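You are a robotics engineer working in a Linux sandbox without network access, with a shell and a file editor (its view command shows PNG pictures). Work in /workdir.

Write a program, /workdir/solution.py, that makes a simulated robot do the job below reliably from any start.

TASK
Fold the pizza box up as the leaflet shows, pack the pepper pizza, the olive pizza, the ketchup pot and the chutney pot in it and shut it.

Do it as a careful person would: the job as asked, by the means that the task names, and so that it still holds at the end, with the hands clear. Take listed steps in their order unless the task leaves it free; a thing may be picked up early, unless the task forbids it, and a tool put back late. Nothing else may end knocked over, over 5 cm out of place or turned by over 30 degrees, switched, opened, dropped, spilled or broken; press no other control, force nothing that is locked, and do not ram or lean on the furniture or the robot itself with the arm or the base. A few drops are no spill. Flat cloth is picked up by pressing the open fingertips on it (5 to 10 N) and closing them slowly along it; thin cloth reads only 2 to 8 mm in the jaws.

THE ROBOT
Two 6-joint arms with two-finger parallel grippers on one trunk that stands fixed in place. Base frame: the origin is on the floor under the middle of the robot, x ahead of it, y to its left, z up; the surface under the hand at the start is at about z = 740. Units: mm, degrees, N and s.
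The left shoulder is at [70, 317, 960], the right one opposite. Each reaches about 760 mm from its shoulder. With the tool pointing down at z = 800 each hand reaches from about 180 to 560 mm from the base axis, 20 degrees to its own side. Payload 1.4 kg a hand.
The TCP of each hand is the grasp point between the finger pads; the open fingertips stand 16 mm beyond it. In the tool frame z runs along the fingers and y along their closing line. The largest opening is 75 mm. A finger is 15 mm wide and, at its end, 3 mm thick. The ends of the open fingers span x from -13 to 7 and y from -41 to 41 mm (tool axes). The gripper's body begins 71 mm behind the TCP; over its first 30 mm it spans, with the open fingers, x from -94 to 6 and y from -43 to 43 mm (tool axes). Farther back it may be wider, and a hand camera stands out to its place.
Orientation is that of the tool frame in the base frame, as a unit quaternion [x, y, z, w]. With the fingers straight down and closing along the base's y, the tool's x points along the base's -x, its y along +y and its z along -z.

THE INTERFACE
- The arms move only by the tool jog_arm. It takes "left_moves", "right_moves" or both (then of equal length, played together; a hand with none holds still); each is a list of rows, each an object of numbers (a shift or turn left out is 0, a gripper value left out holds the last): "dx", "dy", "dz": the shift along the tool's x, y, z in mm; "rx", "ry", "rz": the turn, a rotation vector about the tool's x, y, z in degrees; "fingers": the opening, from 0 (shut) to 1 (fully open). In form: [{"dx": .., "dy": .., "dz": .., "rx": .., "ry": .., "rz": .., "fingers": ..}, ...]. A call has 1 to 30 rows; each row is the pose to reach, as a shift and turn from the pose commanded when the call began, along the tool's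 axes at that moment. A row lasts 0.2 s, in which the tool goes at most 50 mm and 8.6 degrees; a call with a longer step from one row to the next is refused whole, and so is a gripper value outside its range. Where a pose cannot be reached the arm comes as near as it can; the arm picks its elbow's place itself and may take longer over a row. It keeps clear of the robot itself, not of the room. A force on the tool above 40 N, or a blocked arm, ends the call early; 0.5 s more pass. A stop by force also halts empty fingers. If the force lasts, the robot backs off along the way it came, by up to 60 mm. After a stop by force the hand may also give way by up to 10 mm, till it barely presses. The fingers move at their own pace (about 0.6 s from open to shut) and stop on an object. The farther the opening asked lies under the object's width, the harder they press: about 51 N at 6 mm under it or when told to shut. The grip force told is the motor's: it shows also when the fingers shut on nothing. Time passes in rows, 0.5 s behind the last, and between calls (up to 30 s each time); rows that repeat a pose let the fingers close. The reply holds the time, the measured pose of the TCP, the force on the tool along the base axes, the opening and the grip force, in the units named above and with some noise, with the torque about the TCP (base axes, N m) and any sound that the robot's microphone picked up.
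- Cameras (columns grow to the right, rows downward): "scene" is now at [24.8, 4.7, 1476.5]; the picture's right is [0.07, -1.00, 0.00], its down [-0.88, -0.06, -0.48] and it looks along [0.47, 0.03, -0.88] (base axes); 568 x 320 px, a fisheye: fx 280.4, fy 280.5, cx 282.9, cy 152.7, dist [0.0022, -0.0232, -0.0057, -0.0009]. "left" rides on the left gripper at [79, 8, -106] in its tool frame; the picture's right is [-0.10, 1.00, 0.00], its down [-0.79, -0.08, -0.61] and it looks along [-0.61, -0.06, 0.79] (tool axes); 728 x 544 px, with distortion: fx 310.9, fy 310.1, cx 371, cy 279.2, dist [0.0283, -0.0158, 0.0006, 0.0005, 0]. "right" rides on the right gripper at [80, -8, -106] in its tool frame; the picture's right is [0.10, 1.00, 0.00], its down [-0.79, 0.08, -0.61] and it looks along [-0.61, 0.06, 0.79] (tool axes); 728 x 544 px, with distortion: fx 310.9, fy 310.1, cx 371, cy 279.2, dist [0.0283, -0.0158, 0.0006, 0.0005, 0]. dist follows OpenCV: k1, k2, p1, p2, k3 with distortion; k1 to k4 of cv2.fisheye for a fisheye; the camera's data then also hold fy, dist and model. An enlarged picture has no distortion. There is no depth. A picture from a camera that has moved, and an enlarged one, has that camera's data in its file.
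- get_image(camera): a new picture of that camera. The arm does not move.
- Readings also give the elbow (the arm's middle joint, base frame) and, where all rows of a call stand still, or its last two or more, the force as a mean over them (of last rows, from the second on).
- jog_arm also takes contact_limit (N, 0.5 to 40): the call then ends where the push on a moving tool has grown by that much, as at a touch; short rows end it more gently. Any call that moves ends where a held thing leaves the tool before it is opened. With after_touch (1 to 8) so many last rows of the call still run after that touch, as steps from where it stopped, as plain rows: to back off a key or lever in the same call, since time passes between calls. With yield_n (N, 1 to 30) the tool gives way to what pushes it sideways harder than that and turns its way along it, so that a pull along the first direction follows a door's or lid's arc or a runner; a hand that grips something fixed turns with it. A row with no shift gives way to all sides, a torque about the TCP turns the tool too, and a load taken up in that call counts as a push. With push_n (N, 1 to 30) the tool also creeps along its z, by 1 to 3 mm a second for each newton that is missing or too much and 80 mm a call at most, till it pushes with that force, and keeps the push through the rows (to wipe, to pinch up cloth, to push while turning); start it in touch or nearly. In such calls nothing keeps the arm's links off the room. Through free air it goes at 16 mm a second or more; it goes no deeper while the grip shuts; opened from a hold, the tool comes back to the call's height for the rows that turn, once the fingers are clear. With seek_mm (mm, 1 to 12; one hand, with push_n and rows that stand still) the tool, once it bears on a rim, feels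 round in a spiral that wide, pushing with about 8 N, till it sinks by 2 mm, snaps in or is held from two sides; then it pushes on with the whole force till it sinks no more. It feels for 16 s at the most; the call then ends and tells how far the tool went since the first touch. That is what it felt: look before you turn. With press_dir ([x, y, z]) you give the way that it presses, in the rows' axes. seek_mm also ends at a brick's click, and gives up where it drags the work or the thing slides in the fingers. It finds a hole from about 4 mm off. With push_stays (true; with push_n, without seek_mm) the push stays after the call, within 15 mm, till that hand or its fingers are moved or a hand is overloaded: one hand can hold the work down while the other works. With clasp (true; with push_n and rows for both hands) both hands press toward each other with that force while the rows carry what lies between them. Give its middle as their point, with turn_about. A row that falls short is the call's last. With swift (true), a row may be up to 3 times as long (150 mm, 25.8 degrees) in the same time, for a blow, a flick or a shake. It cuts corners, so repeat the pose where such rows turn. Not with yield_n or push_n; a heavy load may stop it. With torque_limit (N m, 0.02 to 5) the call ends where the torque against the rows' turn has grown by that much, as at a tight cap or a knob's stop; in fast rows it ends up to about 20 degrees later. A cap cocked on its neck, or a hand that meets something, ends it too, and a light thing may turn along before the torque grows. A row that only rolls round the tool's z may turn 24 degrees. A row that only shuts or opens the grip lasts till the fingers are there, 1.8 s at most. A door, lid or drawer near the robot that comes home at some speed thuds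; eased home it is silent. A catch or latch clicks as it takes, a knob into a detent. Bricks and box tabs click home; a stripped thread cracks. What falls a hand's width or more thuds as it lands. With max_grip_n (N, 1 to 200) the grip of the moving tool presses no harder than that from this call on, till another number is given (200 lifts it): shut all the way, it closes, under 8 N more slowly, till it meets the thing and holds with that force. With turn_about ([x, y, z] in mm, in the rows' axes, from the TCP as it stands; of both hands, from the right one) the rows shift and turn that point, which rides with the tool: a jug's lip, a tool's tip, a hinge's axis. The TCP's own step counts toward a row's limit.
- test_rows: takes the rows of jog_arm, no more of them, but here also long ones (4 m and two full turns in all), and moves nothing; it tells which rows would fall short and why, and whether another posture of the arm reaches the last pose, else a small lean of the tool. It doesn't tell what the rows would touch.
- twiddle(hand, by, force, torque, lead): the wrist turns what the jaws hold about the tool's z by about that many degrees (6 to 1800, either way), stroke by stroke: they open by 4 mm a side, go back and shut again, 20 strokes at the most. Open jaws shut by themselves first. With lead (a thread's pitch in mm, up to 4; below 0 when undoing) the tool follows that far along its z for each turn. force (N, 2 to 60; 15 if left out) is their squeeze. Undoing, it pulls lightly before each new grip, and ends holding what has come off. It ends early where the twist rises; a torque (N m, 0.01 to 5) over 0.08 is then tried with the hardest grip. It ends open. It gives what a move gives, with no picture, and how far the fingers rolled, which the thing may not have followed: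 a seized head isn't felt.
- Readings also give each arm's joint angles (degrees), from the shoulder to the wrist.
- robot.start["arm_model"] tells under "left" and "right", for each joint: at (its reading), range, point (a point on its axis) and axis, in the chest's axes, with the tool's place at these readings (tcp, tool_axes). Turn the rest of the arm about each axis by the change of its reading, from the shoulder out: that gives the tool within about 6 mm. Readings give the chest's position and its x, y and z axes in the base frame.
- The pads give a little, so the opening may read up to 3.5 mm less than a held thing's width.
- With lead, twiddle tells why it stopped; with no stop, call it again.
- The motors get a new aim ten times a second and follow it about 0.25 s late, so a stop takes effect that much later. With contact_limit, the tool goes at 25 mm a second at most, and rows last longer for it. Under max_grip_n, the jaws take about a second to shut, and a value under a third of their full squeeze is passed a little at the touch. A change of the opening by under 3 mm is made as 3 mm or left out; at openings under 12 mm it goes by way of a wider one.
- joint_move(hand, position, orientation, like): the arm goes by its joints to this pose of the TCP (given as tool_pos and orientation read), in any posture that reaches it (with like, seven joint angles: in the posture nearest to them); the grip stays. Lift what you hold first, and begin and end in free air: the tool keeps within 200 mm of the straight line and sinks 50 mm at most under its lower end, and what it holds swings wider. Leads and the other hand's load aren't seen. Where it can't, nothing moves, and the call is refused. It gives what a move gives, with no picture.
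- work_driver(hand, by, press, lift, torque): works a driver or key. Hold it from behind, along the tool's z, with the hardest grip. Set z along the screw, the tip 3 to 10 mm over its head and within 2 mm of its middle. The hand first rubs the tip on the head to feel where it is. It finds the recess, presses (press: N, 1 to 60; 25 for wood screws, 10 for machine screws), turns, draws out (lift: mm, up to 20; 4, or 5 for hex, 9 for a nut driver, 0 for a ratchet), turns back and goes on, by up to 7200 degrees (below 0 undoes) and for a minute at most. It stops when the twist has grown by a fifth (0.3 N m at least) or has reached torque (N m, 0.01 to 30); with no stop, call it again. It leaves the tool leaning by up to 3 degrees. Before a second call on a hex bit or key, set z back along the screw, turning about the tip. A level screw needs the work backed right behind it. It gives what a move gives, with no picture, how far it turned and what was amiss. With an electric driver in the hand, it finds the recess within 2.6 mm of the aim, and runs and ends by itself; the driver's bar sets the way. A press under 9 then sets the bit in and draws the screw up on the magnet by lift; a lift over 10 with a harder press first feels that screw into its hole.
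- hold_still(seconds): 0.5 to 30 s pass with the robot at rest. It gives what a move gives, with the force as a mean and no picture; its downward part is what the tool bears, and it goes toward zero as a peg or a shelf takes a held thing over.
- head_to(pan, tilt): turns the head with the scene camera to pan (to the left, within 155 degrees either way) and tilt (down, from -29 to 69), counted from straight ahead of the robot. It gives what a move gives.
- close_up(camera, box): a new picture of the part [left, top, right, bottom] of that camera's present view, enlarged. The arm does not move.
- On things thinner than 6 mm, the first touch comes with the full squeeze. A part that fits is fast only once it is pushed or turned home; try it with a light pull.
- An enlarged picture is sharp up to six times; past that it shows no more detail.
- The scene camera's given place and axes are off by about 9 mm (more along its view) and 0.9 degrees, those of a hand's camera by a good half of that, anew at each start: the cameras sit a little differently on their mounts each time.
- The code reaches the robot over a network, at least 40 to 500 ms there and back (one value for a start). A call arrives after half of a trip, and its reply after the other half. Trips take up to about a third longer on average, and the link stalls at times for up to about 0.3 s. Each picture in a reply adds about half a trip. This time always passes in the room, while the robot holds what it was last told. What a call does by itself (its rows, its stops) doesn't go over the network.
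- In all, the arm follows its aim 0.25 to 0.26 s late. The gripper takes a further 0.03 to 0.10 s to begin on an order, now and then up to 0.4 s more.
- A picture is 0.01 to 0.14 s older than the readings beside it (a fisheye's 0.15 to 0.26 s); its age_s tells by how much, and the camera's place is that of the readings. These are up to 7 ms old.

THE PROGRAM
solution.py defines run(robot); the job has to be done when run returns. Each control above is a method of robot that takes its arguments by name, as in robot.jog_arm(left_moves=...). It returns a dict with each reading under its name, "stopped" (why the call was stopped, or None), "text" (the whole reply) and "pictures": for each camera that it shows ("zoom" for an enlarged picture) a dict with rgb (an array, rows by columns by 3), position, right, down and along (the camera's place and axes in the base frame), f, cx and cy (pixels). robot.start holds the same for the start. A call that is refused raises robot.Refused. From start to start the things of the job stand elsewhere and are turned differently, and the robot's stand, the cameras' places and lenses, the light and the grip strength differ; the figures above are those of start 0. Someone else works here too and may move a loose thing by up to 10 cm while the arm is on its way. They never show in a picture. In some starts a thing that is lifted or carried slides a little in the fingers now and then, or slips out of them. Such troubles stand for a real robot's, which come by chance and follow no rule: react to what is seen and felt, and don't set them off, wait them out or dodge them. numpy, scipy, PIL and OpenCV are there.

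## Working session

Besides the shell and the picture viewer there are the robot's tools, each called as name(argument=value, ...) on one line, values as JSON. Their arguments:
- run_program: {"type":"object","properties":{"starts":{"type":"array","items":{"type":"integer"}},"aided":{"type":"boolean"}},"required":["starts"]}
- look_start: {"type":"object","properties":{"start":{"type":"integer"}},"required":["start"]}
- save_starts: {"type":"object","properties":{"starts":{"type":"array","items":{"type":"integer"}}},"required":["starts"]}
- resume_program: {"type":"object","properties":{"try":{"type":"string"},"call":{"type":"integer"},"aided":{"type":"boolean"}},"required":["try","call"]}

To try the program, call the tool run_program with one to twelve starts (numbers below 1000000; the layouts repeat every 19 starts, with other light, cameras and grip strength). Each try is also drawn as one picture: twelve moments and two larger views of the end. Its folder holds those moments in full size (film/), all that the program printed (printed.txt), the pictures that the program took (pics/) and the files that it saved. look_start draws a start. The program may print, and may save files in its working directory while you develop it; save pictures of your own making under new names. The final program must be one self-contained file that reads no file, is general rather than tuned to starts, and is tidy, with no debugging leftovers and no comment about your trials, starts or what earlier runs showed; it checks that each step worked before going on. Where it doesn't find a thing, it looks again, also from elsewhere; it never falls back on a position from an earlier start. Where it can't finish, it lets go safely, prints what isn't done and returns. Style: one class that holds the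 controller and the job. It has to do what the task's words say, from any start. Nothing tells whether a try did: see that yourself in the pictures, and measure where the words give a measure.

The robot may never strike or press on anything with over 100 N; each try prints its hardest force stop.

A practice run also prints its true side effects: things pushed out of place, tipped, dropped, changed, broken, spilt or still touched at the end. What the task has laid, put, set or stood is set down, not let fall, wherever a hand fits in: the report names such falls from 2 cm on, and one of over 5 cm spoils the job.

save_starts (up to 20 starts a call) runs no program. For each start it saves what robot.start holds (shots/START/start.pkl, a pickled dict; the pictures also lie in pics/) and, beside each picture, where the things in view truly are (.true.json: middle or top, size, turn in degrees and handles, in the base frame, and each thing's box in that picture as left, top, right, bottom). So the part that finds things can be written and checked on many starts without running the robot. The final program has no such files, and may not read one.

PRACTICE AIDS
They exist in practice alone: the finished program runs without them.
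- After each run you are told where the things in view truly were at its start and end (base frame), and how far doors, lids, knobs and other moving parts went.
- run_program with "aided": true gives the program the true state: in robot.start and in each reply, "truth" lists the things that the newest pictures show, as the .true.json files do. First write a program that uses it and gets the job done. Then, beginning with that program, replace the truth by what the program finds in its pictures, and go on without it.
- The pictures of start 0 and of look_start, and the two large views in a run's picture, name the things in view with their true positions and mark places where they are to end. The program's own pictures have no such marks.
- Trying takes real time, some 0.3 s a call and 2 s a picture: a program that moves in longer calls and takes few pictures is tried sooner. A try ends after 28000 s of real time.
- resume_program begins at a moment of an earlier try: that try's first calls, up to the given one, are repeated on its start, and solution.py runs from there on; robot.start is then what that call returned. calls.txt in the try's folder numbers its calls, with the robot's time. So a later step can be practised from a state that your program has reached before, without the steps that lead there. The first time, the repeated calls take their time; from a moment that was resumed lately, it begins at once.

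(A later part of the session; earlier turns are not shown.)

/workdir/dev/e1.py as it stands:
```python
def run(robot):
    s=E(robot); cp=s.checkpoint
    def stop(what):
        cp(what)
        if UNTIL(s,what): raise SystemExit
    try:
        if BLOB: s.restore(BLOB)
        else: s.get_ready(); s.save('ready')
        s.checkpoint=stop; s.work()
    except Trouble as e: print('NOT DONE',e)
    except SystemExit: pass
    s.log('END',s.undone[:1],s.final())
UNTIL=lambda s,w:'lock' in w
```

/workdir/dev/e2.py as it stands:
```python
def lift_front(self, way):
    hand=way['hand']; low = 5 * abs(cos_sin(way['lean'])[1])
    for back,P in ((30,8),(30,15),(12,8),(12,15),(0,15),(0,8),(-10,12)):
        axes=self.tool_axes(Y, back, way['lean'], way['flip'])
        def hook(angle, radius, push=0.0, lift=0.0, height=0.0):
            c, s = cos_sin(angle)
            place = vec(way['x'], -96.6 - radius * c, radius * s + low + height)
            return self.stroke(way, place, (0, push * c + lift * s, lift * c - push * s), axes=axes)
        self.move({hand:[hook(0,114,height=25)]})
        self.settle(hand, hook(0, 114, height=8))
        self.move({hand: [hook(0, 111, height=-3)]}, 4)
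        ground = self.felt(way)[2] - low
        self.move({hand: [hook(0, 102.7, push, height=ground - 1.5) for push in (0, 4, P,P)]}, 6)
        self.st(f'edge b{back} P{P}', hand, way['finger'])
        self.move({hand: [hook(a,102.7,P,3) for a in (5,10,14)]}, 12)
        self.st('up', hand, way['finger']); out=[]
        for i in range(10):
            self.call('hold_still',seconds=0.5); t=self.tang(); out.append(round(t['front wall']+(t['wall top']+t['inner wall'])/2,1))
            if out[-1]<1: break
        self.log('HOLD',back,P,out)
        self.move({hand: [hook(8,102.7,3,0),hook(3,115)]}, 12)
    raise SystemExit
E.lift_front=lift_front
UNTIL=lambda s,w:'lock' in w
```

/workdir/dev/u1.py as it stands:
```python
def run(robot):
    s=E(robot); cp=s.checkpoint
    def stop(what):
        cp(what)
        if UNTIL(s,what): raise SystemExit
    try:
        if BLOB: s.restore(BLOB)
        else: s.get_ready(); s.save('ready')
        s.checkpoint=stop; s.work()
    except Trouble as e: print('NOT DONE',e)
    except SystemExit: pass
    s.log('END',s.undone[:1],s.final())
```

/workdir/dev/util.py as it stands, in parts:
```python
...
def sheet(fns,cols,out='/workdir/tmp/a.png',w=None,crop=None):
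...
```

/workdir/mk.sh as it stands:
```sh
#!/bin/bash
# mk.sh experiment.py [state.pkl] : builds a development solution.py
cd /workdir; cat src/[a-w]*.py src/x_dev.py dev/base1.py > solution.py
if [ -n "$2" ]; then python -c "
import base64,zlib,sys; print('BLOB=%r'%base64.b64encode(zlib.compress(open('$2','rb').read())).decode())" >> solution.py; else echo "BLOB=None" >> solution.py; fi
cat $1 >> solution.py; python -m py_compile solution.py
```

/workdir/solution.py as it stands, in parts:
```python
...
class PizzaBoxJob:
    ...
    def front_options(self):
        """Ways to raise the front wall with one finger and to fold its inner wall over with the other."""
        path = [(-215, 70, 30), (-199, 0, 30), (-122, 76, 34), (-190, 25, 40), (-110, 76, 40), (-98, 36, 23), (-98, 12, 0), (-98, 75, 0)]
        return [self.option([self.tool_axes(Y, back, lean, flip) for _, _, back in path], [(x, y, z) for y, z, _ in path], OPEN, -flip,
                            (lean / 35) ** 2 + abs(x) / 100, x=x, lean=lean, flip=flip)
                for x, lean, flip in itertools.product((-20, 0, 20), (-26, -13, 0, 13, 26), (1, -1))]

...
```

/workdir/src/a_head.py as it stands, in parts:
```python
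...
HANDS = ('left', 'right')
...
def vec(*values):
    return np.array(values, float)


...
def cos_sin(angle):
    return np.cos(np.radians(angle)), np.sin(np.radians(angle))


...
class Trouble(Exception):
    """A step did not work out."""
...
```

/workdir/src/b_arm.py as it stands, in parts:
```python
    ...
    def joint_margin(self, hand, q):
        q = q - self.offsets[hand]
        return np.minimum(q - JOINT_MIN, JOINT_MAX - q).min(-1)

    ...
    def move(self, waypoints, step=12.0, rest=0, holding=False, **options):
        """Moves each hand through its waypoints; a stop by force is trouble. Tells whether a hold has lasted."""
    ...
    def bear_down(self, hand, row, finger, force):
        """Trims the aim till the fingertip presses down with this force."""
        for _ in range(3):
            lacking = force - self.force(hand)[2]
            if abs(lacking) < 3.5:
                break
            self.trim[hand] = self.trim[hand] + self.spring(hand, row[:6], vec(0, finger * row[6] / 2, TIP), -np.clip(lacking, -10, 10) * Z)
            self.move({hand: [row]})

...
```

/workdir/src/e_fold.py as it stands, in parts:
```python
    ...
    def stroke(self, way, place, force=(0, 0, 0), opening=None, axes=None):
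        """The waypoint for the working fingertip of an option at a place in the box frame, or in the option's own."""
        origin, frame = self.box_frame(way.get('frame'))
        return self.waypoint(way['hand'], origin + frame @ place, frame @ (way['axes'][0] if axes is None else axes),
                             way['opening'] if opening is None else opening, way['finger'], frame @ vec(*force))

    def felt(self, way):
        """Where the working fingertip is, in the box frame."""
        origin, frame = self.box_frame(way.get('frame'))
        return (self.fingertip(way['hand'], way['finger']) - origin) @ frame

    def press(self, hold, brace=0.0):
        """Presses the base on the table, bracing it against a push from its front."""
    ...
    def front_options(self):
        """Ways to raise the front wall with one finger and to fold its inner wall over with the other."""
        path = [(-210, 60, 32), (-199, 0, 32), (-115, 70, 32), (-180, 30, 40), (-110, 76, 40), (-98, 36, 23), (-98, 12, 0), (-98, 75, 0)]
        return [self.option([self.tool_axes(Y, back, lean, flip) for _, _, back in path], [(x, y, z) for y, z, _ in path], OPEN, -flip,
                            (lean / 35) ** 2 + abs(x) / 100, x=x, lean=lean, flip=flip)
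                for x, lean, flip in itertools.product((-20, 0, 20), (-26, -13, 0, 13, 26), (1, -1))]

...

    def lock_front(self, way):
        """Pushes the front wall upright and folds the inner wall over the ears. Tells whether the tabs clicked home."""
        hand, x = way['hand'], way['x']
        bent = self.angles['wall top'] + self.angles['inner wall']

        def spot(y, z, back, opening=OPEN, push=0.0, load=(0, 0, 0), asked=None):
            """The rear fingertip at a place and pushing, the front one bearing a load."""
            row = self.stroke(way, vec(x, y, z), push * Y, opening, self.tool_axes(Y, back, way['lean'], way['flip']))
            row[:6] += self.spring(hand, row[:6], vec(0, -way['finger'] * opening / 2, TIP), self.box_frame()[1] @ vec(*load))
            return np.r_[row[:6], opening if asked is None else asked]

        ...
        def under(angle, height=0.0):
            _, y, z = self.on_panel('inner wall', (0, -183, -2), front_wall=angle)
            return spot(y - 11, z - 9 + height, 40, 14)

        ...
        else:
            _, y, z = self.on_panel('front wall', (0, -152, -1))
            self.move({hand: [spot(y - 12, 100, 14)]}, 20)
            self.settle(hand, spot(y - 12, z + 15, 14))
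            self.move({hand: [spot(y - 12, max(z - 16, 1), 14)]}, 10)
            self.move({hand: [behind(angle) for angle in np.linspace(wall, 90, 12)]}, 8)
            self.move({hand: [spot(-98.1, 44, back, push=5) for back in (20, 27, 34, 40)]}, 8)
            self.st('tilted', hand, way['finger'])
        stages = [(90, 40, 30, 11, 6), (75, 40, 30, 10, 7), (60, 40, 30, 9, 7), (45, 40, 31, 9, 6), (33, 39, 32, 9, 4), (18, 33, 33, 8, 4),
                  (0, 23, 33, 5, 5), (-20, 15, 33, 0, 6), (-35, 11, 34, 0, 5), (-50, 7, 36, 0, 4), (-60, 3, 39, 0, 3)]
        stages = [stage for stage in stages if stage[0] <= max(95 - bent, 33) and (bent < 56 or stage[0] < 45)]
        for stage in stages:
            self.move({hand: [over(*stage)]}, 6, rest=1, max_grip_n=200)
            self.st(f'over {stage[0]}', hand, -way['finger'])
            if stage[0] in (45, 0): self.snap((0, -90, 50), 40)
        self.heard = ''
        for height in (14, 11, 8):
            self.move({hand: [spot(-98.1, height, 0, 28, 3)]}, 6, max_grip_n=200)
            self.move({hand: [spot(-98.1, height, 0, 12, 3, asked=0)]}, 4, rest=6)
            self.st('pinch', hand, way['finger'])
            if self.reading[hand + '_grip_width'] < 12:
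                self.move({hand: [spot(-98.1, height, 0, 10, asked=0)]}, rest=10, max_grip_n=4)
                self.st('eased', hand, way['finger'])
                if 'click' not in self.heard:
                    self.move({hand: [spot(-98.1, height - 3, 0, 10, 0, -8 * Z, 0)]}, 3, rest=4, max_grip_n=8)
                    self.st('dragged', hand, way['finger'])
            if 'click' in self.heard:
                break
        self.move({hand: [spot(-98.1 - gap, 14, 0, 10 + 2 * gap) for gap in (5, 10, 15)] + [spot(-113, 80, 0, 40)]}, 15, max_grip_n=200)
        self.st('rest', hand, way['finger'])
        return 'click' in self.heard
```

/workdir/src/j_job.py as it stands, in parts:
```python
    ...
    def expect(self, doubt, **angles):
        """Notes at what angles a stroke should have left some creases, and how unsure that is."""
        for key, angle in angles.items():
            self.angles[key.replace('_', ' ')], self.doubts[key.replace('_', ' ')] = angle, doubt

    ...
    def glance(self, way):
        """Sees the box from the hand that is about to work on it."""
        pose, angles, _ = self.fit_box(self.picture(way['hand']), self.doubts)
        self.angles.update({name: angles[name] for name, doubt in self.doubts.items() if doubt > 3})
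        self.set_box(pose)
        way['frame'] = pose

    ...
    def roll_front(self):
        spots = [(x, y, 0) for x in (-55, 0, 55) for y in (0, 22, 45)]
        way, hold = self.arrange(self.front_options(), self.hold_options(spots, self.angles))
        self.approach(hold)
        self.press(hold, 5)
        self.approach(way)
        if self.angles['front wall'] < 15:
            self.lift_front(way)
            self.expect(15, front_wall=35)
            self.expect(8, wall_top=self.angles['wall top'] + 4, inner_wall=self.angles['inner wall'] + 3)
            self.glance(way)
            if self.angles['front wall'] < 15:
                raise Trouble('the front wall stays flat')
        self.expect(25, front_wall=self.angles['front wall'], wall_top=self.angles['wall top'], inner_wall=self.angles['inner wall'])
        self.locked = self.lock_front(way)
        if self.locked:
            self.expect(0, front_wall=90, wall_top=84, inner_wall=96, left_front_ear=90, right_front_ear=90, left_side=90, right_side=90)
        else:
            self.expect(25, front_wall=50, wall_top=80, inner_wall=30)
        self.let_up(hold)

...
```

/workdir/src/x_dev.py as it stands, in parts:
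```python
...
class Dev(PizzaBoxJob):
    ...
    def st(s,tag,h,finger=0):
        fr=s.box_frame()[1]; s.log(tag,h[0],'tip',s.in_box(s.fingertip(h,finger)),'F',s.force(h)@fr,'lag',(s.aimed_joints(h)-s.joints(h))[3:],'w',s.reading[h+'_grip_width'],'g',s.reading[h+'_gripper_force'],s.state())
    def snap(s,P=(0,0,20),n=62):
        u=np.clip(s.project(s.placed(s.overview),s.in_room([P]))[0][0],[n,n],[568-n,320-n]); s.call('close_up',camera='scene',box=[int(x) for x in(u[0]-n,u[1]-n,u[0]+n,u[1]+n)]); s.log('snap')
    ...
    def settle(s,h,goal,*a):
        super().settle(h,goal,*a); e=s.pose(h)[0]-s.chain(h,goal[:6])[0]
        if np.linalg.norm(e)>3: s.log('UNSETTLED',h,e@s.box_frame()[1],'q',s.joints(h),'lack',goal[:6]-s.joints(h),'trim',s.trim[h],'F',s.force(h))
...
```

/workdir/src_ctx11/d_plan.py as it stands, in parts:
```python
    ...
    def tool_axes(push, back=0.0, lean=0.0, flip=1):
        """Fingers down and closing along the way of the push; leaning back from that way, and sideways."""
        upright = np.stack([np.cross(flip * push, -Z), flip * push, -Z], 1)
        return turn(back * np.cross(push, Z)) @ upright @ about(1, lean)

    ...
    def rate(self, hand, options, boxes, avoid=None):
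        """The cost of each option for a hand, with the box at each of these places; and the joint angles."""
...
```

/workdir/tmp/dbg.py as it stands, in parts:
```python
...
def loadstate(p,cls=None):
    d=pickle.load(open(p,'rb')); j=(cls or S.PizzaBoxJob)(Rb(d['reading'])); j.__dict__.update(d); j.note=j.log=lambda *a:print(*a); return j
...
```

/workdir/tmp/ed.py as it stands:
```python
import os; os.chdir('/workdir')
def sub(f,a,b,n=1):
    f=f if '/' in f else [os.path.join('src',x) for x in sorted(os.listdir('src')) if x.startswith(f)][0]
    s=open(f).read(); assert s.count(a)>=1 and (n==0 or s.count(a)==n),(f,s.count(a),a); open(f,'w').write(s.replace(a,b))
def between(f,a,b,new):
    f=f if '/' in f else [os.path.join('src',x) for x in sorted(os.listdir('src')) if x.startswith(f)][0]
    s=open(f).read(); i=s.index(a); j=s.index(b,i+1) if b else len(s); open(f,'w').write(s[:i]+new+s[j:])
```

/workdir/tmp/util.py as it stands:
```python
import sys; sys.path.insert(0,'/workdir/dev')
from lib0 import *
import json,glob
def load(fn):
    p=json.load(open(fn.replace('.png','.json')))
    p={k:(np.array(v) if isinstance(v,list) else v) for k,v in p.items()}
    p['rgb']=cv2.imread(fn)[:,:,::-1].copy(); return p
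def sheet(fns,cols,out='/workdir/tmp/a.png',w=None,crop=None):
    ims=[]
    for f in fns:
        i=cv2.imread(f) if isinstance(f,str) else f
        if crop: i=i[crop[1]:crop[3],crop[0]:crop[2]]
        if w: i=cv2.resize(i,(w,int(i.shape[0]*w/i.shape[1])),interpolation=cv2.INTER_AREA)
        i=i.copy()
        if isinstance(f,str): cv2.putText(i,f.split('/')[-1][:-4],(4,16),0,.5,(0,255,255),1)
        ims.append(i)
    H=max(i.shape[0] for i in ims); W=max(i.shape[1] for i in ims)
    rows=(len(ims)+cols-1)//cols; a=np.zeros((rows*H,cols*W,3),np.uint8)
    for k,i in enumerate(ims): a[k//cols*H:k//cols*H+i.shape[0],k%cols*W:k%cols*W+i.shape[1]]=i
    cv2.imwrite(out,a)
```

```bash
cd /workdir; tmp/g 068_start12 0 1000 'plan|edge|up|HOLD|STOP'
```

```text
262 plan lock the front wall 2.64 l{'x': 20, 'lean': -26, 'flip': -1} r{'spot': [0.0, 45.0, 3.0]} box [348.4 -7 160.3]
280 edge b30 P8 l [17.9 -204.4 -1 ] F [8.6 -11.3 14.8] w 75.0 g 0.8 box[350 -6 160]
281 up l [17.4 -194.5 25.7] F [-0.9 -7.9 -3.2] w 75.0 g 1.4 FW=7 WT=6 IW=5 box[350 -6 160]
291 HOLD 30 8 [13.1, 13.2, 13.2, 13.2, 13.3, 13.3, 13.3, 13.3, 13.4, 13.5]
300 edge b30 P15 l [24.8 -195.8 -1.8] F [1.6 -16.7 6.3] w 75.0 g 0.6 FW=0 WT=1 IW=1 box[350 -6 160]
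301 up l [27.3 -180.5 26.3] F [-0.4 -8.6 -3.1] w 75.0 g 0.7 FW=12 WT=11 IW=10 box[350 -6 160]
311 HOLD 30 15 [22.2, 22.4, 22.4, 22.4, 22.5, 22.5, 22.6, 22.6, 22.6, 22.6]
317 edge b12 P8 l [18.9 -201.9 -1.2] F [4.5 -6.8 7 ] w 75.0 g 0.4 FW=1 WT=1 IW=1 box[350 -6 160]
318 up l [18.2 -192.4 25 ] F [0.2 -7.2 -4.6] w 75.0 g 0.4 FW=9 WT=7 IW=6 box[350 -6 160]
328 HOLD 12 8 [15.5, 15.6, 15.6, 15.6, 15.7, 15.7, 15.8, 15.9, 15.9, 15.9]
338 edge b12 P15 l [21.7 -194.7 0.1] F [4.3 -11.2 0.7] w 75.0 g 0.8 FW=0 WT=1 IW=1 box[350 -6 160]
339 up l [21.2 -190.3 26.3] F [0.3 -10.5 -2.3] w 75.0 g 0.6 FW=7 WT=9 IW=8 box[350 -6 160]
349 HOLD 12 15 [16.1, 16.1, 16.1, 16.1, 16.1, 16.1, 16.2, 16.3, 16.3, 16.3]
355 edge b0 P15 l [16.6 -194.2 4.5] F [7.2 -12.8 15.4] w 75.0 g 1.2 FW=-0 WT=1 IW=1 box[350 -7 161]
356 up l [15.3 -191.7 23.6] F [0.3 -13.1 -3.6] w 75.0 g 1.1 FW=4 WT=7 IW=7 box[350 -7 161]
366 HOLD 0 15 [11.1, 11.1, 11.1, 11.1, 11.2, 11.2, 11.2, 11.3, 11.3, 11.3]
371 edge b0 P8 l [19.1 -204.5 6.1] F [12.2 -15.5 26.8] w 73.5 g 0.1 FW=-0 WT=1 IW=1 box[349 -8 161]
372 up l [11.5 -173.6 24.2] F [0.2 -0.3 -3.5] w 74.8 g 0.0 box[349 -8 161]
373 HOLD 0 8 [0.7]
377 STOPPED  1 (left hand): the force on the tool passed its limit at 42 N (the readings are from after the stop)
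```

```bash
cd /workdir
cd tmp; python - <<'E'
from ed import *
between('e','    def lift_front','    def lock_front','''    def lift_front(self, way):
        """Works a fingertip under the free edge of the flat inner wall, and swings the front wall up with it."""
        hand, low = way['hand'], 5 * abs(cos_sin(way['lean'])[1])

        def hook(angle, radius, push=0.0, lift=0.0, height=0.0):
            c, s = cos_sin(angle)
            place = vec(way['x'], -96.6 - radius * c, radius * s + low + height)
            return self.stroke(way, place, (0, push * c + lift * s, lift * c - push * s), axes=self.tool_axes(Y, 32, way['lean'], way['flip']))

        def depth():
            return np.linalg.norm(self.felt(way)[1:] - [-96.6, low])

        for highest in (17, 20, 24, 28):
            self.settle(hand, hook(0, 114, height=8))
            self.move({hand: [hook(0, 111, height=-3)]}, 4)
            ground = self.felt(way)[2] - low - 1.5
            self.move({hand: [hook(0, 102.7, push, height=ground) for push in (0, 5, 10, 14, 14)]}, 6)
            self.st('edge', hand, way['finger'])
            edge = depth()
            self.move({hand: [hook(angle, 102, 14, 3) for angle in np.linspace(4, highest, 4)]}, 12)
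            self.st(f'up {edge - depth():.0f}', hand, way['finger'])
            if depth() < edge - 8:
                break
            self.move({hand: [hook(10, 102, 8), hook(3, 102, 2), hook(4, 116)]}, 12)
        else:
            raise Trouble('the fingertip does not get under the inner wall')
        for stages in (((highest, 96, 10, 3), (45, 80, 4, 3)), ((45, 80, 4, 3), (76, 72, 1, 3))):
            self.move({hand: [hook(*stage) for stage in np.linspace(*stages, 7)]}, 8)
            self.st(f'lift {stages[1][0]}', hand, way['finger'])
        self.move({hand: [hook(angle, radius) for angle, radius in ((60, 76), (45, 80), (28, 88), (26, 130), (50, 150))]}, 14)
        self.st('rest', hand, way['finger'])

''')
sub('e',"[(-215, 70, 30), (-199, 0, 30), (-122, 76, 34), (-190, 25, 40),","[(-210, 60, 32), (-199, 0, 32), (-115, 70, 32), (-180, 30, 40),")
between('j',"        for _ in range(3):\n            if self.angles['front wall'] < 15:","        self.expect(25, front_wall=self.angles","""        if self.angles['front wall'] < 15:
            self.lift_front(way)
            self.expect(15, front_wall=35)
            self.expect(8, wall_top=self.angles['wall top'] + 4, inner_wall=self.angles['inner wall'] + 3)
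            self.glance(way)
            if self.angles['front wall'] < 15:
                raise Trouble('the front wall stays flat')
""")
E
cd ..; (cat dev/u1.py; echo "UNTIL=lambda s,w:'lock' in w") > dev/e1.py; ./mk.sh dev/e1.py runs/066_start12/state_262*; cd tmp; python - <<'E'
from dbg import *
j=loadstate(__import__('glob').glob('/workdir/runs/066_start12/state_262*')[0])
ops=j.front_options()
for h in HANDS:
    c,q=j.rate(h,ops,j.box[None])
    for i in np.argsort(c[0])[:4]:
        o=ops[i]; print(h,o['x'],o['lean'],o['flip'],c[0,i].round(2),j.joint_margin(h,q[0,i]))
    i=[k for k,o in enumerate(ops) if o['x']==0 and o['lean']==0]
    for k in i: print(h,'lean0',j.joint_margin(h,q[0,k]),q[0,k,1],q[0,k,4])
E
```

```text
left 0 0 -1 0.0 [29.17 40.34 38.16 34.15 36.89 44.9  42.09 31.39]
left 0 -13 -1 0.14 [50.99 54.84 57.52 46.97 49.02 65.6  62.71 50.93]
left -20 0 -1 0.2 [25.98 36.9  34.91 30.85 33.68 41.42 38.41 27.88]
left 20 0 -1 0.2 [31.93 43.44 41.05 37.05 39.74 48.06 45.4  34.42]
left lean0 [-44.99 -47.08 -60.08 -44.65 -59.97 -51.91 -40.87 -40.87] [  7.4   36.36 114.5   36.69  58.81 165.64] [ 18.53  24.01 115.52  41.41  50.01 178.53]
left lean0 [29.17 40.34 38.16 34.15 36.89 44.9  42.09 31.39] [  9.92  50.32  87.29  48.42  58.51 -11.43] [18.76 40.49 88.39 51.87 50.01 -1.16]
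right -20 -26 1 inf [-31.27 -26.56 -33.53 -34.65 -39.19 -24.78  -1.12  -1.12]
right -20 -26 -1 inf [-19.72 -14.59 -20.56 -24.15 -27.91  -9.57  47.58  39.2 ]
right -20 -13 1 inf [-27.96 -23.11 -29.96 -31.72 -36.15 -20.4    5.45   5.45]
right -20 -13 -1 inf [-21.8  -16.82 -22.87 -26.07 -29.9  -12.11  41.04  30.41]
right lean0 [-25.37 -20.34 -27.18 -29.39 -33.82 -16.88  13.23  13.23] [ 58.89  88.49  13.77 109.22  96.04 -99.75] [ 57.62  82.84  13.77 122.69  98.14 -99.82]
right lean0 [-24.36 -19.46 -25.77 -28.41 -32.44 -15.55  32.5   21.95] [ 51.53  88.49  13.77 108.34  99.84  73.88] [ 49.55  83.02  13.77 121.32 103.19  73.78]
```

```bash
cd /workdir/tmp; python - <<'E'
from ed import *
sub('e',"(-110, 76, 40), (-98, 36, 23), (-98, 12, 0), (-98, 75, 0)]","(-112, 50, 40), (-112, 32, 23), (-122, 12, 0), (-122, 75, 0)]")
sub('j',"spots = [(x, y, 0) for x in (-55, 0, 55) for y in (0, 22, 45)]","spots = [(x, y, cost) for x in (-55, 0, 55) for y, cost in ((25, 0), (48, 0.1), (68, 0.9))]")
E
cd ..; ./mk.sh dev/e1.py runs/066_start12/state_262*
```

```text
(no output)
```

resume_program(try="066_start12", call=262, aided=true)

```text
start 12: the program ran to its end; ended at 644 s after 63 calls; force stops 0; side effects: none; picture: runs/069_start12/film.png
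truly, at the start (base frame, mm): pizza box middle [360.0, -79.0, 741.0], turned 134.0 degrees; pepper pizza middle [713.0, -39.0, 755.0], turned -149.0 degrees; pizza box inside top [359.0, -80.0, 743.0], turned 134.0 degrees; olive pizza middle [666.0, 33.0, 755.0], turned -145.0 degrees; ketchup pot middle [638.0, 144.0, 760.0], turned -147.0 degrees; chutney pot middle [575.0, 102.0, 760.0], turned -147.0 degrees; pizza box back wall middle [273.0, -164.0, 741.0], turned to -0.0 degrees (shut 90.0, open 0.0); pizza box right back ear middle [185.0, -73.0, 741.0], turned to 0.0 degrees (shut 90.0, open 0.0); pizza box right front ear middle [359.0, 97.0, 741.0], turned to -0.0 degrees (shut 90.0, open 0.0); pizza box right side middle [272.0, 12.0, 741.0], turned to 0.0 degrees (shut 90.0, open 0.0); pizza box lid middle [190.0, -246.0, 741.0], turned to 0.0 degrees (shut 90.0, open 0.0); pizza box right lid wing middle [106.0, -165.0, 741.0], turned to 0.0 degrees (shut 90.0, open 0.0); pizza box left back ear middle [362.0, -254.0, 741.0], turned to 0.0 degrees (shut 90.0, open 0.0); pizza box left side middle [449.0, -169.0, 741.0], turned to 0.0 degrees (shut 90.0, open 0.0); pizza box front wall middle [447.0, 6.0, 741.0], turned to -0.0 degrees (shut 90.0, open 0.0); pizza box wall top middle [467.0, 26.0, 741.0], turned to -0.0 degrees (shut 90.0, open 0.0)
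truly, at the end (base frame, mm): pizza box middle [348.0, 1.0, 742.0], turned 160.0 degrees; pepper pizza middle [713.0, -39.0, 755.0], turned -149.0 degrees; pizza box inside top [348.0, 0.0, 743.0], turned 160.0 degrees; olive pizza middle [666.0, 33.0, 755.0], turned -145.0 degrees; ketchup pot middle [639.0, 144.0, 760.0], turned -147.0 degrees; chutney pot middle [575.0, 103.0, 760.0], turned -147.0 degrees; pizza box lid flap middle [226.0, -327.0, 742.0], turned to 0.6 degrees (shut 90.0, open 0.0); pizza box lid middle [265.0, -222.0, 741.0], turned to 0.0 degrees (shut 90.0, open 0.0); box leaflet middle [497.0, -402.0, 873.0], turned -141.0 degrees; pizza box right lid wing middle [154.0, -184.0, 742.0], turned to 0.1 degrees (shut 90.0, open 0.0); pizza box left lid wing middle [373.0, -266.0, 742.0], turned to 0.4 degrees (shut 90.0, open 0.0)
truly, parts that move: pizza box back wall turns from 90 (shut) to 0 (open) degrees: -0 at the start, -1.6 to 7.6 on the way, -0 at the end; pizza box right back ear turns from 90 (shut) to 0 (open) degrees: 0 at the start, -11.7 to 0 on the way, -9.3 at the end; pizza box right front ear turns from 90 (shut) to 0 (open) degrees: -0 at the start, -0 to 105.7 on the way, 85.1 at the end; pizza box right side turns from 90 (shut) to 0 (open) degrees: 0 at the start, 0 to 89.4 on the way, 86.7 at the end; pizza box lid turns from 90 (shut) to 0 (open) degrees: 0 at the start, 0 to 0 on the way, 0 at the end; pizza box right lid wing turns from 90 (shut) to 0 (open) degrees: 0 at the start, 0 to 0.1 on the way, 0.1 at the end; pizza box left back ear turns from 90 (shut) to 0 (open) degrees: 0 at the start, -11.3 to 0 on the way, -11.3 at the end; pizza box left side turns from 90 (shut) to 0 (open) degrees: 0 at the start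, 0 to 89.4 on the way, 86.6 at the end
```

```bash
cd /workdir; tmp/g 069_start12 0 1000
```

```text
262 plan lock the front wall 0.96 l{'x': 20, 'lean': -13, 'flip': -1} r{'spot': [0.0, 48.0, 3.0]} box [348.4 -7 160.3]
270 hold r [0.6 48.8 0.2] F [-3.6 5.3 20.6] w 0.0 g 0.2 box[350 -6 160]
279 edge l [23.4 -195.6 4.2] F [1.7 -12.7 -3.4] w 75.0 g 1.2 box[350 -6 160]
280 up 17 l [25.8 -169.5 39.4] F [-0.7 -4.6 -3.8] w 75.0 g 0.9 FW=21 WT=11 IW=10 box[350 -6 160]
281 lift 45 l [26.5 -145.9 60.3] F [-1.2 -4.1 -3.6] w 75.0 g 0.9 LS=83 FW=45 WT=7 LFE=80 IW=6 box[350 -6 160]
282 lift 76 l [25 -109.2 74.2] F [-6.5 -4.3 0.2] w 75.0 g 0.2 RFE=88 LS=81 FW=77 LFE=87 box[350 -6 160]
283 rest l [18.1 -193.8 115.9] F [-0.3 -1.4 -3 ] w 74.8 g 0.1 RFE=85 FW=36 WT=1 LFE=78 IW=1 box[350 -6 160]
291 wall l [20.1 -100.9 85.4] F [-5.6 -3.5 -2.2] w 14.7 g 0.2 RFE=89 FW=87 WT=4 LFE=89 box[350 -5 160]
292 over 90 l [21.8 -92.9 90.2] F [-1.5 -3.1 -2.8] w 14.7 g 0.0 FW=90 LFE=91 IW=4 box[350 -5 160]
293 over 75 l [23.9 -83.4 91.3] F [0.1 -3.5 2.6] w 25.5 g 0.0 RFE=94 WT=12 IW=10 box[350 -5 160]
294 over 60 l [24.6 -74.4 90.2] F [1 -4.1 6.8] w 36.3 g 0.4 RFE=100 RS=85 WT=19 LFE=94 IW=13 box[350 -5 160]
295 over 45 l [23.9 -65.3 85 ] F [2.8 -1.6 6.5] w 47.5 g 0.3 RFE=104 WT=32 LFE=96 box[350 -5 160]
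297 over 33 l [23.9 -60.1 80 ] F [0.1 -2 6.2] w 54.3 g 1.4 WT=40 box[350 -5 160]
298 over 18 l [23.7 -54.4 69.6] F [0.1 -0.4 2.2] w 54.6 g 1.1 WT=44 LFE=98 IW=27 box[350 -5 160]
299 over 0 l [23.6 -55 53.9] F [-3.6 -1.5 4.2] w 50.6 g 1.0 RFE=101 WT=39 LFE=96 IW=57 box[350 -5 160]
301 over -20 l [24.1 -56.6 43.8] F [0.2 -4.5 9.1] w 40.9 g 1.2 RFE=96 LS=83 LFE=94 IW=73 box[350 -5 160]
302 STOPPED  2 (left hand): the held thing left the tool
303 over -35 l [23.6 -59.2 35.4] F [3.1 -7 9.4] w 37.4 g 2.5 RFE=93 IW=89 box[350 -5 160]
304 STOPPED  3 (left hand): the held thing left the tool
305 over -50 l [23.5 -64 28 ] F [-0.9 -6.6 10.6] w 32.3 g 3.8 LS=85 LFE=92 IW=101 box[350 -5 160]
306 over -60 l [23.1 -66.7 22.9] F [3.7 -6.6 13.3] w 29.3 g 5.5 RFE=92 IW=106 box[350 -5 160]
307 STOPPED  1 (left hand): the held thing left the tool
309 pinch l [20.3 -92 13.8] F [5.5 -0.2 3.9] w 8.4 g 50.9 RS=88 LS=88 WT=57 LFE=90 IW=122 box[348 -11 160]
310 eased l [20.3 -93.8 14.1] F [-4.8 2.5 1.8] w 9.7 g 6.4 IW=120 box[348 -11 160]
311 dragged l [20.9 -93.7 10.5] F [2.9 -0.9 10.2] w 9.2 g 5.8 WT=60 box[348 -11 160]
313 pinch l [23.4 -89.6 8.6] F [-5 2.8 0 ] w 8.8 g 27.8 RFE=90 box[344 -13 160]
314 eased l [23.6 -93.5 8.5] F [-5.3 3.1 0.3] w 8.6 g 27.9 box[346 -10 160]
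315 dragged l [24.6 -93.6 6.9] F [-0.3 0.2 12.3] w 8.6 g 28.1 box[346 -9 160] tilt1
317 pinch l [21.5 -87.8 6 ] F [-4.2 2.9 -0.2] w 8.6 g 35.7 BW=-2 WT=58 box[346 -15 160] tilt1
318 eased l [21.5 -92.6 6 ] F [-2.9 1.7 0.6] w 8.6 g 35.1 box[347 -12 160] tilt1
319 dragged l [22.7 -93 4.6] F [-3.9 2 8.8] w 8.6 g 35.8 box[347 -11 160] tilt1
320 rest l [24.9 -122.1 71 ] F [-2.9 0.7 -16.8] w 43.3 g 23.5 BW=8 RBE=-9 FW=82 WT=26 IW=102 box[355 23 160] tilt15
325 LOOKED lock the front wall RBE=-9 RFE=85 RS=87 LBE=-11 LS=87 FW=52 WT=30 LFE=85 IW=71 box[348 1 160]
325 END ['lock the front wall'] RBE=-9 RFE=85 RS=87 LBE=-11 LS=87 FW=52 WT=30 LFE=85 IW=71 box[348 1 160]
```

```bash
cd /workdir; ls runs/069_start12/pics | grep png | tail -6 | tr '\n' ' '; cd tmp; python - <<'E'
from util import *
f=sorted(glob.glob('/workdir/runs/069_start12/pics/*.png'))[-5:]
sheet([f[0],f[2],f[3],f[4]],2,w=620)
E
```

```text
308_right.png 316_left.png 328_left.png 340_zoom.png 344_zoom.png 371_zoom.png 
```

View /workdir/tmp/a.png

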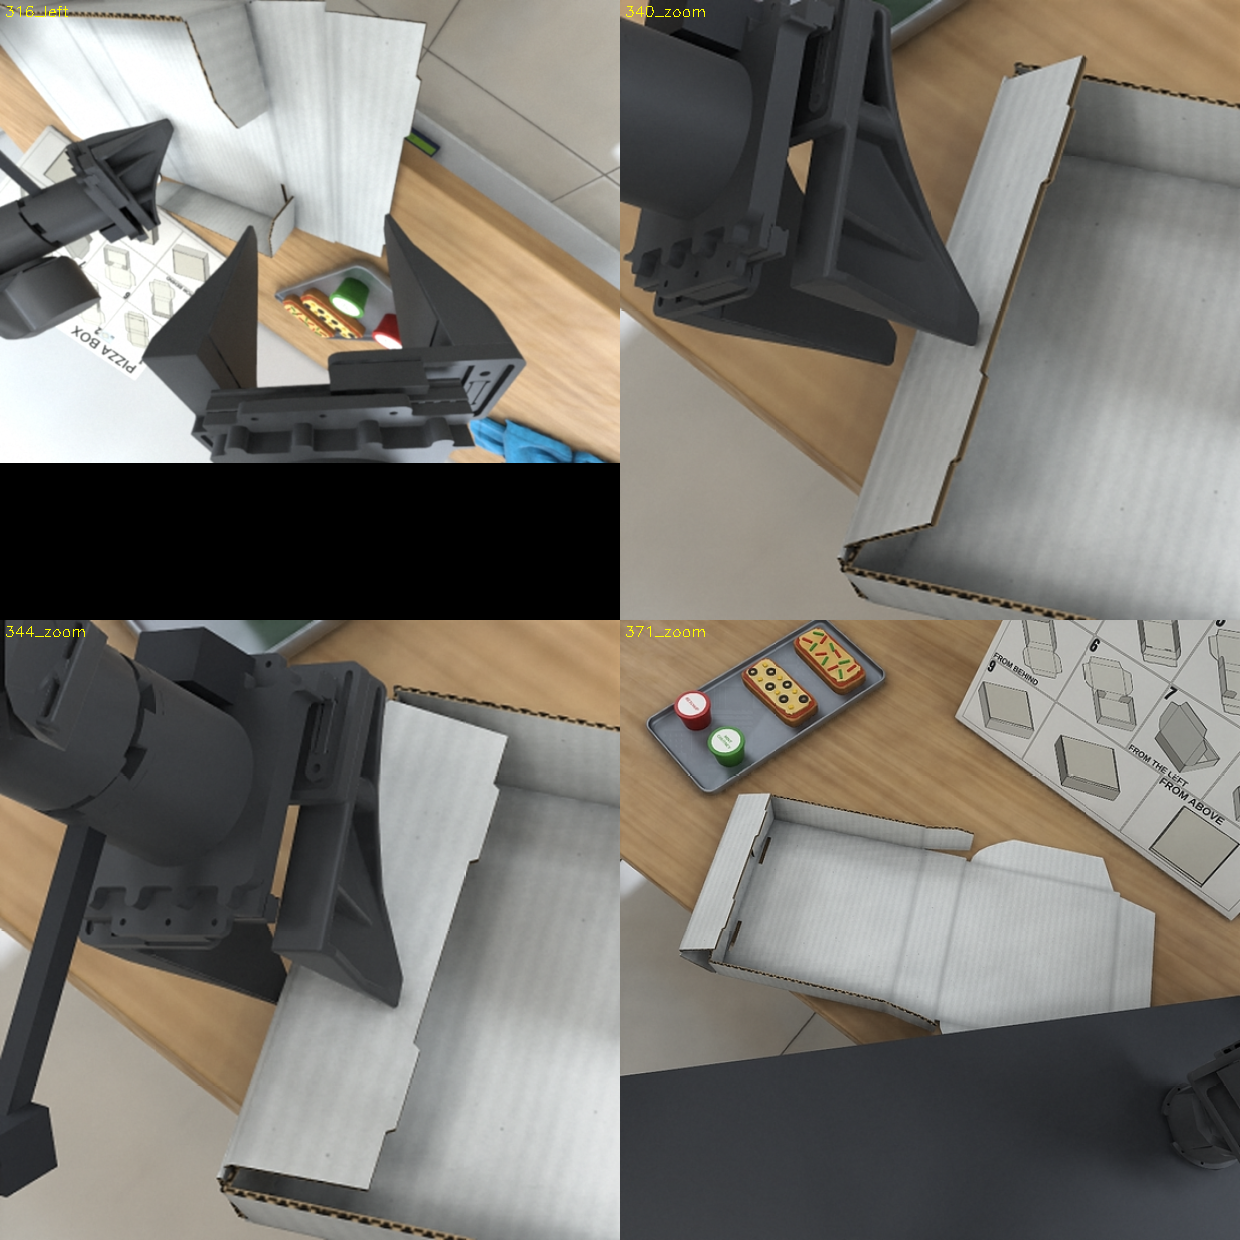

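```bash
cd /workdir/tmp; python - <<'E'
from ed import *
sub('e',"(0, -183, -2), front_wall=angle)","(0, -168, -2), front_wall=angle)")
between('e',"        stages = [(90, 40, 30","        for stage in stages:","""        stages = [(90, 40, 14, 11, 6), (75, 40, 14, 10, 11), (60, 40, 15, 9, 13), (45, 40, 17, 9, 12), (30, 39, 20, 9, 9), (15, 33, 24, 8, 7),
                  (0, 24, 29, 5, 7), (-20, 15, 32, 0, 8), (-35, 11, 34, 0, 6), (-50, 7, 36, 0, 4), (-60, 3, 39, 0, 3)]
        if bent >= 56:
            stages = [(36, 40, 30, 0, 0), (18, 33, 31, 0, 3), *stages[6:]]
        stages = [stage for stage in stages if stage[0] <= max(95 - bent, 36)]
""")
sub('e',"            if stage[0] in (45, 0): self.snap((0, -90, 50), 40)\n","")
between('e',"                if 'click' not in self.heard:\n","            if 'click' in self.heard:","")
sub('e',"for gap in (5, 10, 15)] + [spot(-113, 80, 0, 40)]","for gap in (5, 10, 20, 32)] + [spot(-130, 80, 0, 74)]")
sub('j',"self.press(hold, 5)","self.press(hold, 6)")
E
cd ..; ./mk.sh dev/e1.py runs/066_start12/state_262*
```

```text
(no output)
```

resume_program(try="066_start12", call=262, aided=true)

```text
start 12: the program ran to its end; ended at 610 s after 47 calls; force stops 1, the hardest at 43 N; side effects: none; picture: runs/070_start12/film.png
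truly, at the start (base frame, mm): pizza box middle [360.0, -79.0, 741.0], turned 134.0 degrees; pepper pizza middle [713.0, -39.0, 755.0], turned -149.0 degrees; pizza box inside top [359.0, -80.0, 743.0], turned 134.0 degrees; olive pizza middle [666.0, 33.0, 755.0], turned -145.0 degrees; ketchup pot middle [638.0, 144.0, 760.0], turned -147.0 degrees; chutney pot middle [575.0, 102.0, 760.0], turned -147.0 degrees; pizza box back wall middle [273.0, -164.0, 741.0], turned to -0.0 degrees (shut 90.0, open 0.0); pizza box right back ear middle [185.0, -73.0, 741.0], turned to 0.0 degrees (shut 90.0, open 0.0); pizza box right front ear middle [359.0, 97.0, 741.0], turned to -0.0 degrees (shut 90.0, open 0.0); pizza box right side middle [272.0, 12.0, 741.0], turned to 0.0 degrees (shut 90.0, open 0.0); pizza box lid middle [190.0, -246.0, 741.0], turned to 0.0 degrees (shut 90.0, open 0.0); pizza box right lid wing middle [106.0, -165.0, 741.0], turned to 0.0 degrees (shut 90.0, open 0.0); pizza box left back ear middle [362.0, -254.0, 741.0], turned to 0.0 degrees (shut 90.0, open 0.0); pizza box left side middle [449.0, -169.0, 741.0], turned to 0.0 degrees (shut 90.0, open 0.0); pizza box front wall middle [447.0, 6.0, 741.0], turned to -0.0 degrees (shut 90.0, open 0.0); pizza box wall top middle [467.0, 26.0, 741.0], turned to -0.0 degrees (shut 90.0, open 0.0)
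truly, at the end (base frame, mm): pizza box middle [350.0, -5.0, 741.0], turned 160.0 degrees; pepper pizza middle [713.0, -39.0, 755.0], turned -149.0 degrees; pizza box inside top [350.0, -6.0, 743.0], turned 160.0 degrees; olive pizza middle [666.0, 33.0, 755.0], turned -145.0 degrees; ketchup pot middle [639.0, 144.0, 760.0], turned -147.0 degrees; chutney pot middle [575.0, 103.0, 760.0], turned -147.0 degrees; pizza box lid flap middle [232.0, -335.0, 741.0], turned to 0.0 degrees (shut 90.0, open 0.0); pizza box lid middle [270.0, -229.0, 742.0], turned to -0.0 degrees (shut 90.0, open 0.0); pizza box right lid wing middle [159.0, -193.0, 742.0], turned to 0.0 degrees (shut 90.0, open 0.0); box leaflet middle [497.0, -402.0, 873.0], turned -141.0 degrees; pizza box left lid wing middle [379.0, -272.0, 742.0], turned to 0.0 degrees (shut 90.0, open 0.0)
truly, parts that move: pizza box back wall turns from 90 (shut) to 0 (open) degrees: -0 at the start, -0 to -0 on the way, 0 at the end; pizza box right back ear turns from 90 (shut) to 0 (open) degrees: 0 at the start, -11.7 to 0 on the way, -11.7 at the end; pizza box right front ear turns from 90 (shut) to 0 (open) degrees: -0 at the start, -0 to 128 on the way, 85.1 at the end; pizza box right side turns from 90 (shut) to 0 (open) degrees: 0 at the start, 0 to 86.4 on the way, 83.9 at the end; pizza box lid turns from 90 (shut) to 0 (open) degrees: 0 at the start, 0 to 0 on the way, -0 at the end; pizza box right lid wing turns from 90 (shut) to 0 (open) degrees: 0 at the start, 0 to 0 on the way, 0 at the end; pizza box left back ear turns from 90 (shut) to 0 (open) degrees: 0 at the start, -11.2 to 0 on the way, -11.2 at the end; pizza box left side turns from 90 (shut) to 0 (open) degrees: 0 at the start,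 0 to 86.5 on the way, 83.9 at the end
lock the front wall: the arm was stopped: stopped in row 3 (left hand): the force on the tool passed its limit at 43 N (the readings are from after the stop); the commanded pose is now the measured one
```

```bash
cd /workdir; tmp/g 070_start12 278 1000
```

```text
280 edge l [24.7 -196.1 1.8] F [-0.8 -11.5 -1.2] w 75.0 g 0.6 box[350 -5 160]
281 up 17 l [27.8 -169.5 38.6] F [-1.9 -3.3 -4.4] w 75.0 g 0.6 FW=22 WT=11 IW=10 box[350 -5 160]
282 lift 45 l [26.7 -146 60.1] F [-4.9 -4.2 -2.5] w 75.0 g 0.5 LS=83 FW=46 WT=7 LFE=80 IW=6 box[350 -5 160]
283 lift 76 l [26 -110 74.9] F [-7 -3.6 -0.9] w 75.0 g 0.1 RFE=88 LS=81 FW=77 LFE=87 box[350 -5 160]
284 rest l [20.2 -193.4 115.4] F [-0.8 -1 -3.2] w 74.8 g 0.0 RFE=85 FW=36 WT=1 LFE=78 IW=1 box[350 -5 160]
289 wall l [17.2 -103 72.6] F [-6.5 -4.1 -3 ] w 14.7 g 0.0 RFE=89 FW=86 LFE=89 box[350 -4 160]
290 over 90 l [18.3 -96 74.8] F [-6.6 -6.6 -3.6] w 14.5 g 0.0 FW=90 WT=5 LFE=91 box[350 -4 160]
291 over 75 l [20.6 -86.1 78 ] F [-2.5 -6.5 2.3] w 20.0 g 0.1 RFE=112 RS=84 WT=13 LFE=100 IW=9 box[350 -4 160]
292 over 60 l [20.8 -81.8 77.1] F [0.5 -6.1 5.8] w 25.5 g 0.1 RFE=126 FW=93 WT=18 LFE=105 IW=11 box[350 -4 160]
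293 over 45 l [20.9 -76.8 74.5] F [0.6 -3.9 7.5] w 34.3 g 1.0 RFE=128 LS=80 WT=27 LFE=107 box[350 -4 160]
294 over 30 l [20.5 -71.8 69.8] F [0.2 -4.3 8.4] w 42.5 g 0.7 RFE=126 WT=40 box[350 -4 160]
295 over 15 l [20.4 -67.4 63.6] F [0.6 -6.6 6 ] w 46.4 g 0.6 WT=55 box[350 -4 160]
296 over 0 l [21 -65.5 58 ] F [0.9 -11.9 17.9] w 46.2 g 0.1 RFE=122 LS=82 WT=58 LFE=110 IW=21 box[350 -4 160]
297 over -20 l [23.2 -63.8 51.2] F [2.4 -17.1 31.3] w 39.4 g 0.0 RFE=116 RS=83 WT=55 IW=33 box[350 -4 160]
298 STOPPED  3 (left hand): the force on the tool passed its limit at 43 N (the readings are from after the stop)
309 LOOKED lock the front wall RBE=-12 RFE=85 RS=84 LBE=-11 LS=84 FW=53 WT=32 LFE=83 IW=14 box[350 -5 160]
309 END ['lock the front wall'] RBE=-12 RFE=85 RS=84 LBE=-11 LS=84 FW=53 WT=32 LFE=83 IW=14 box[350 -5 160]
```

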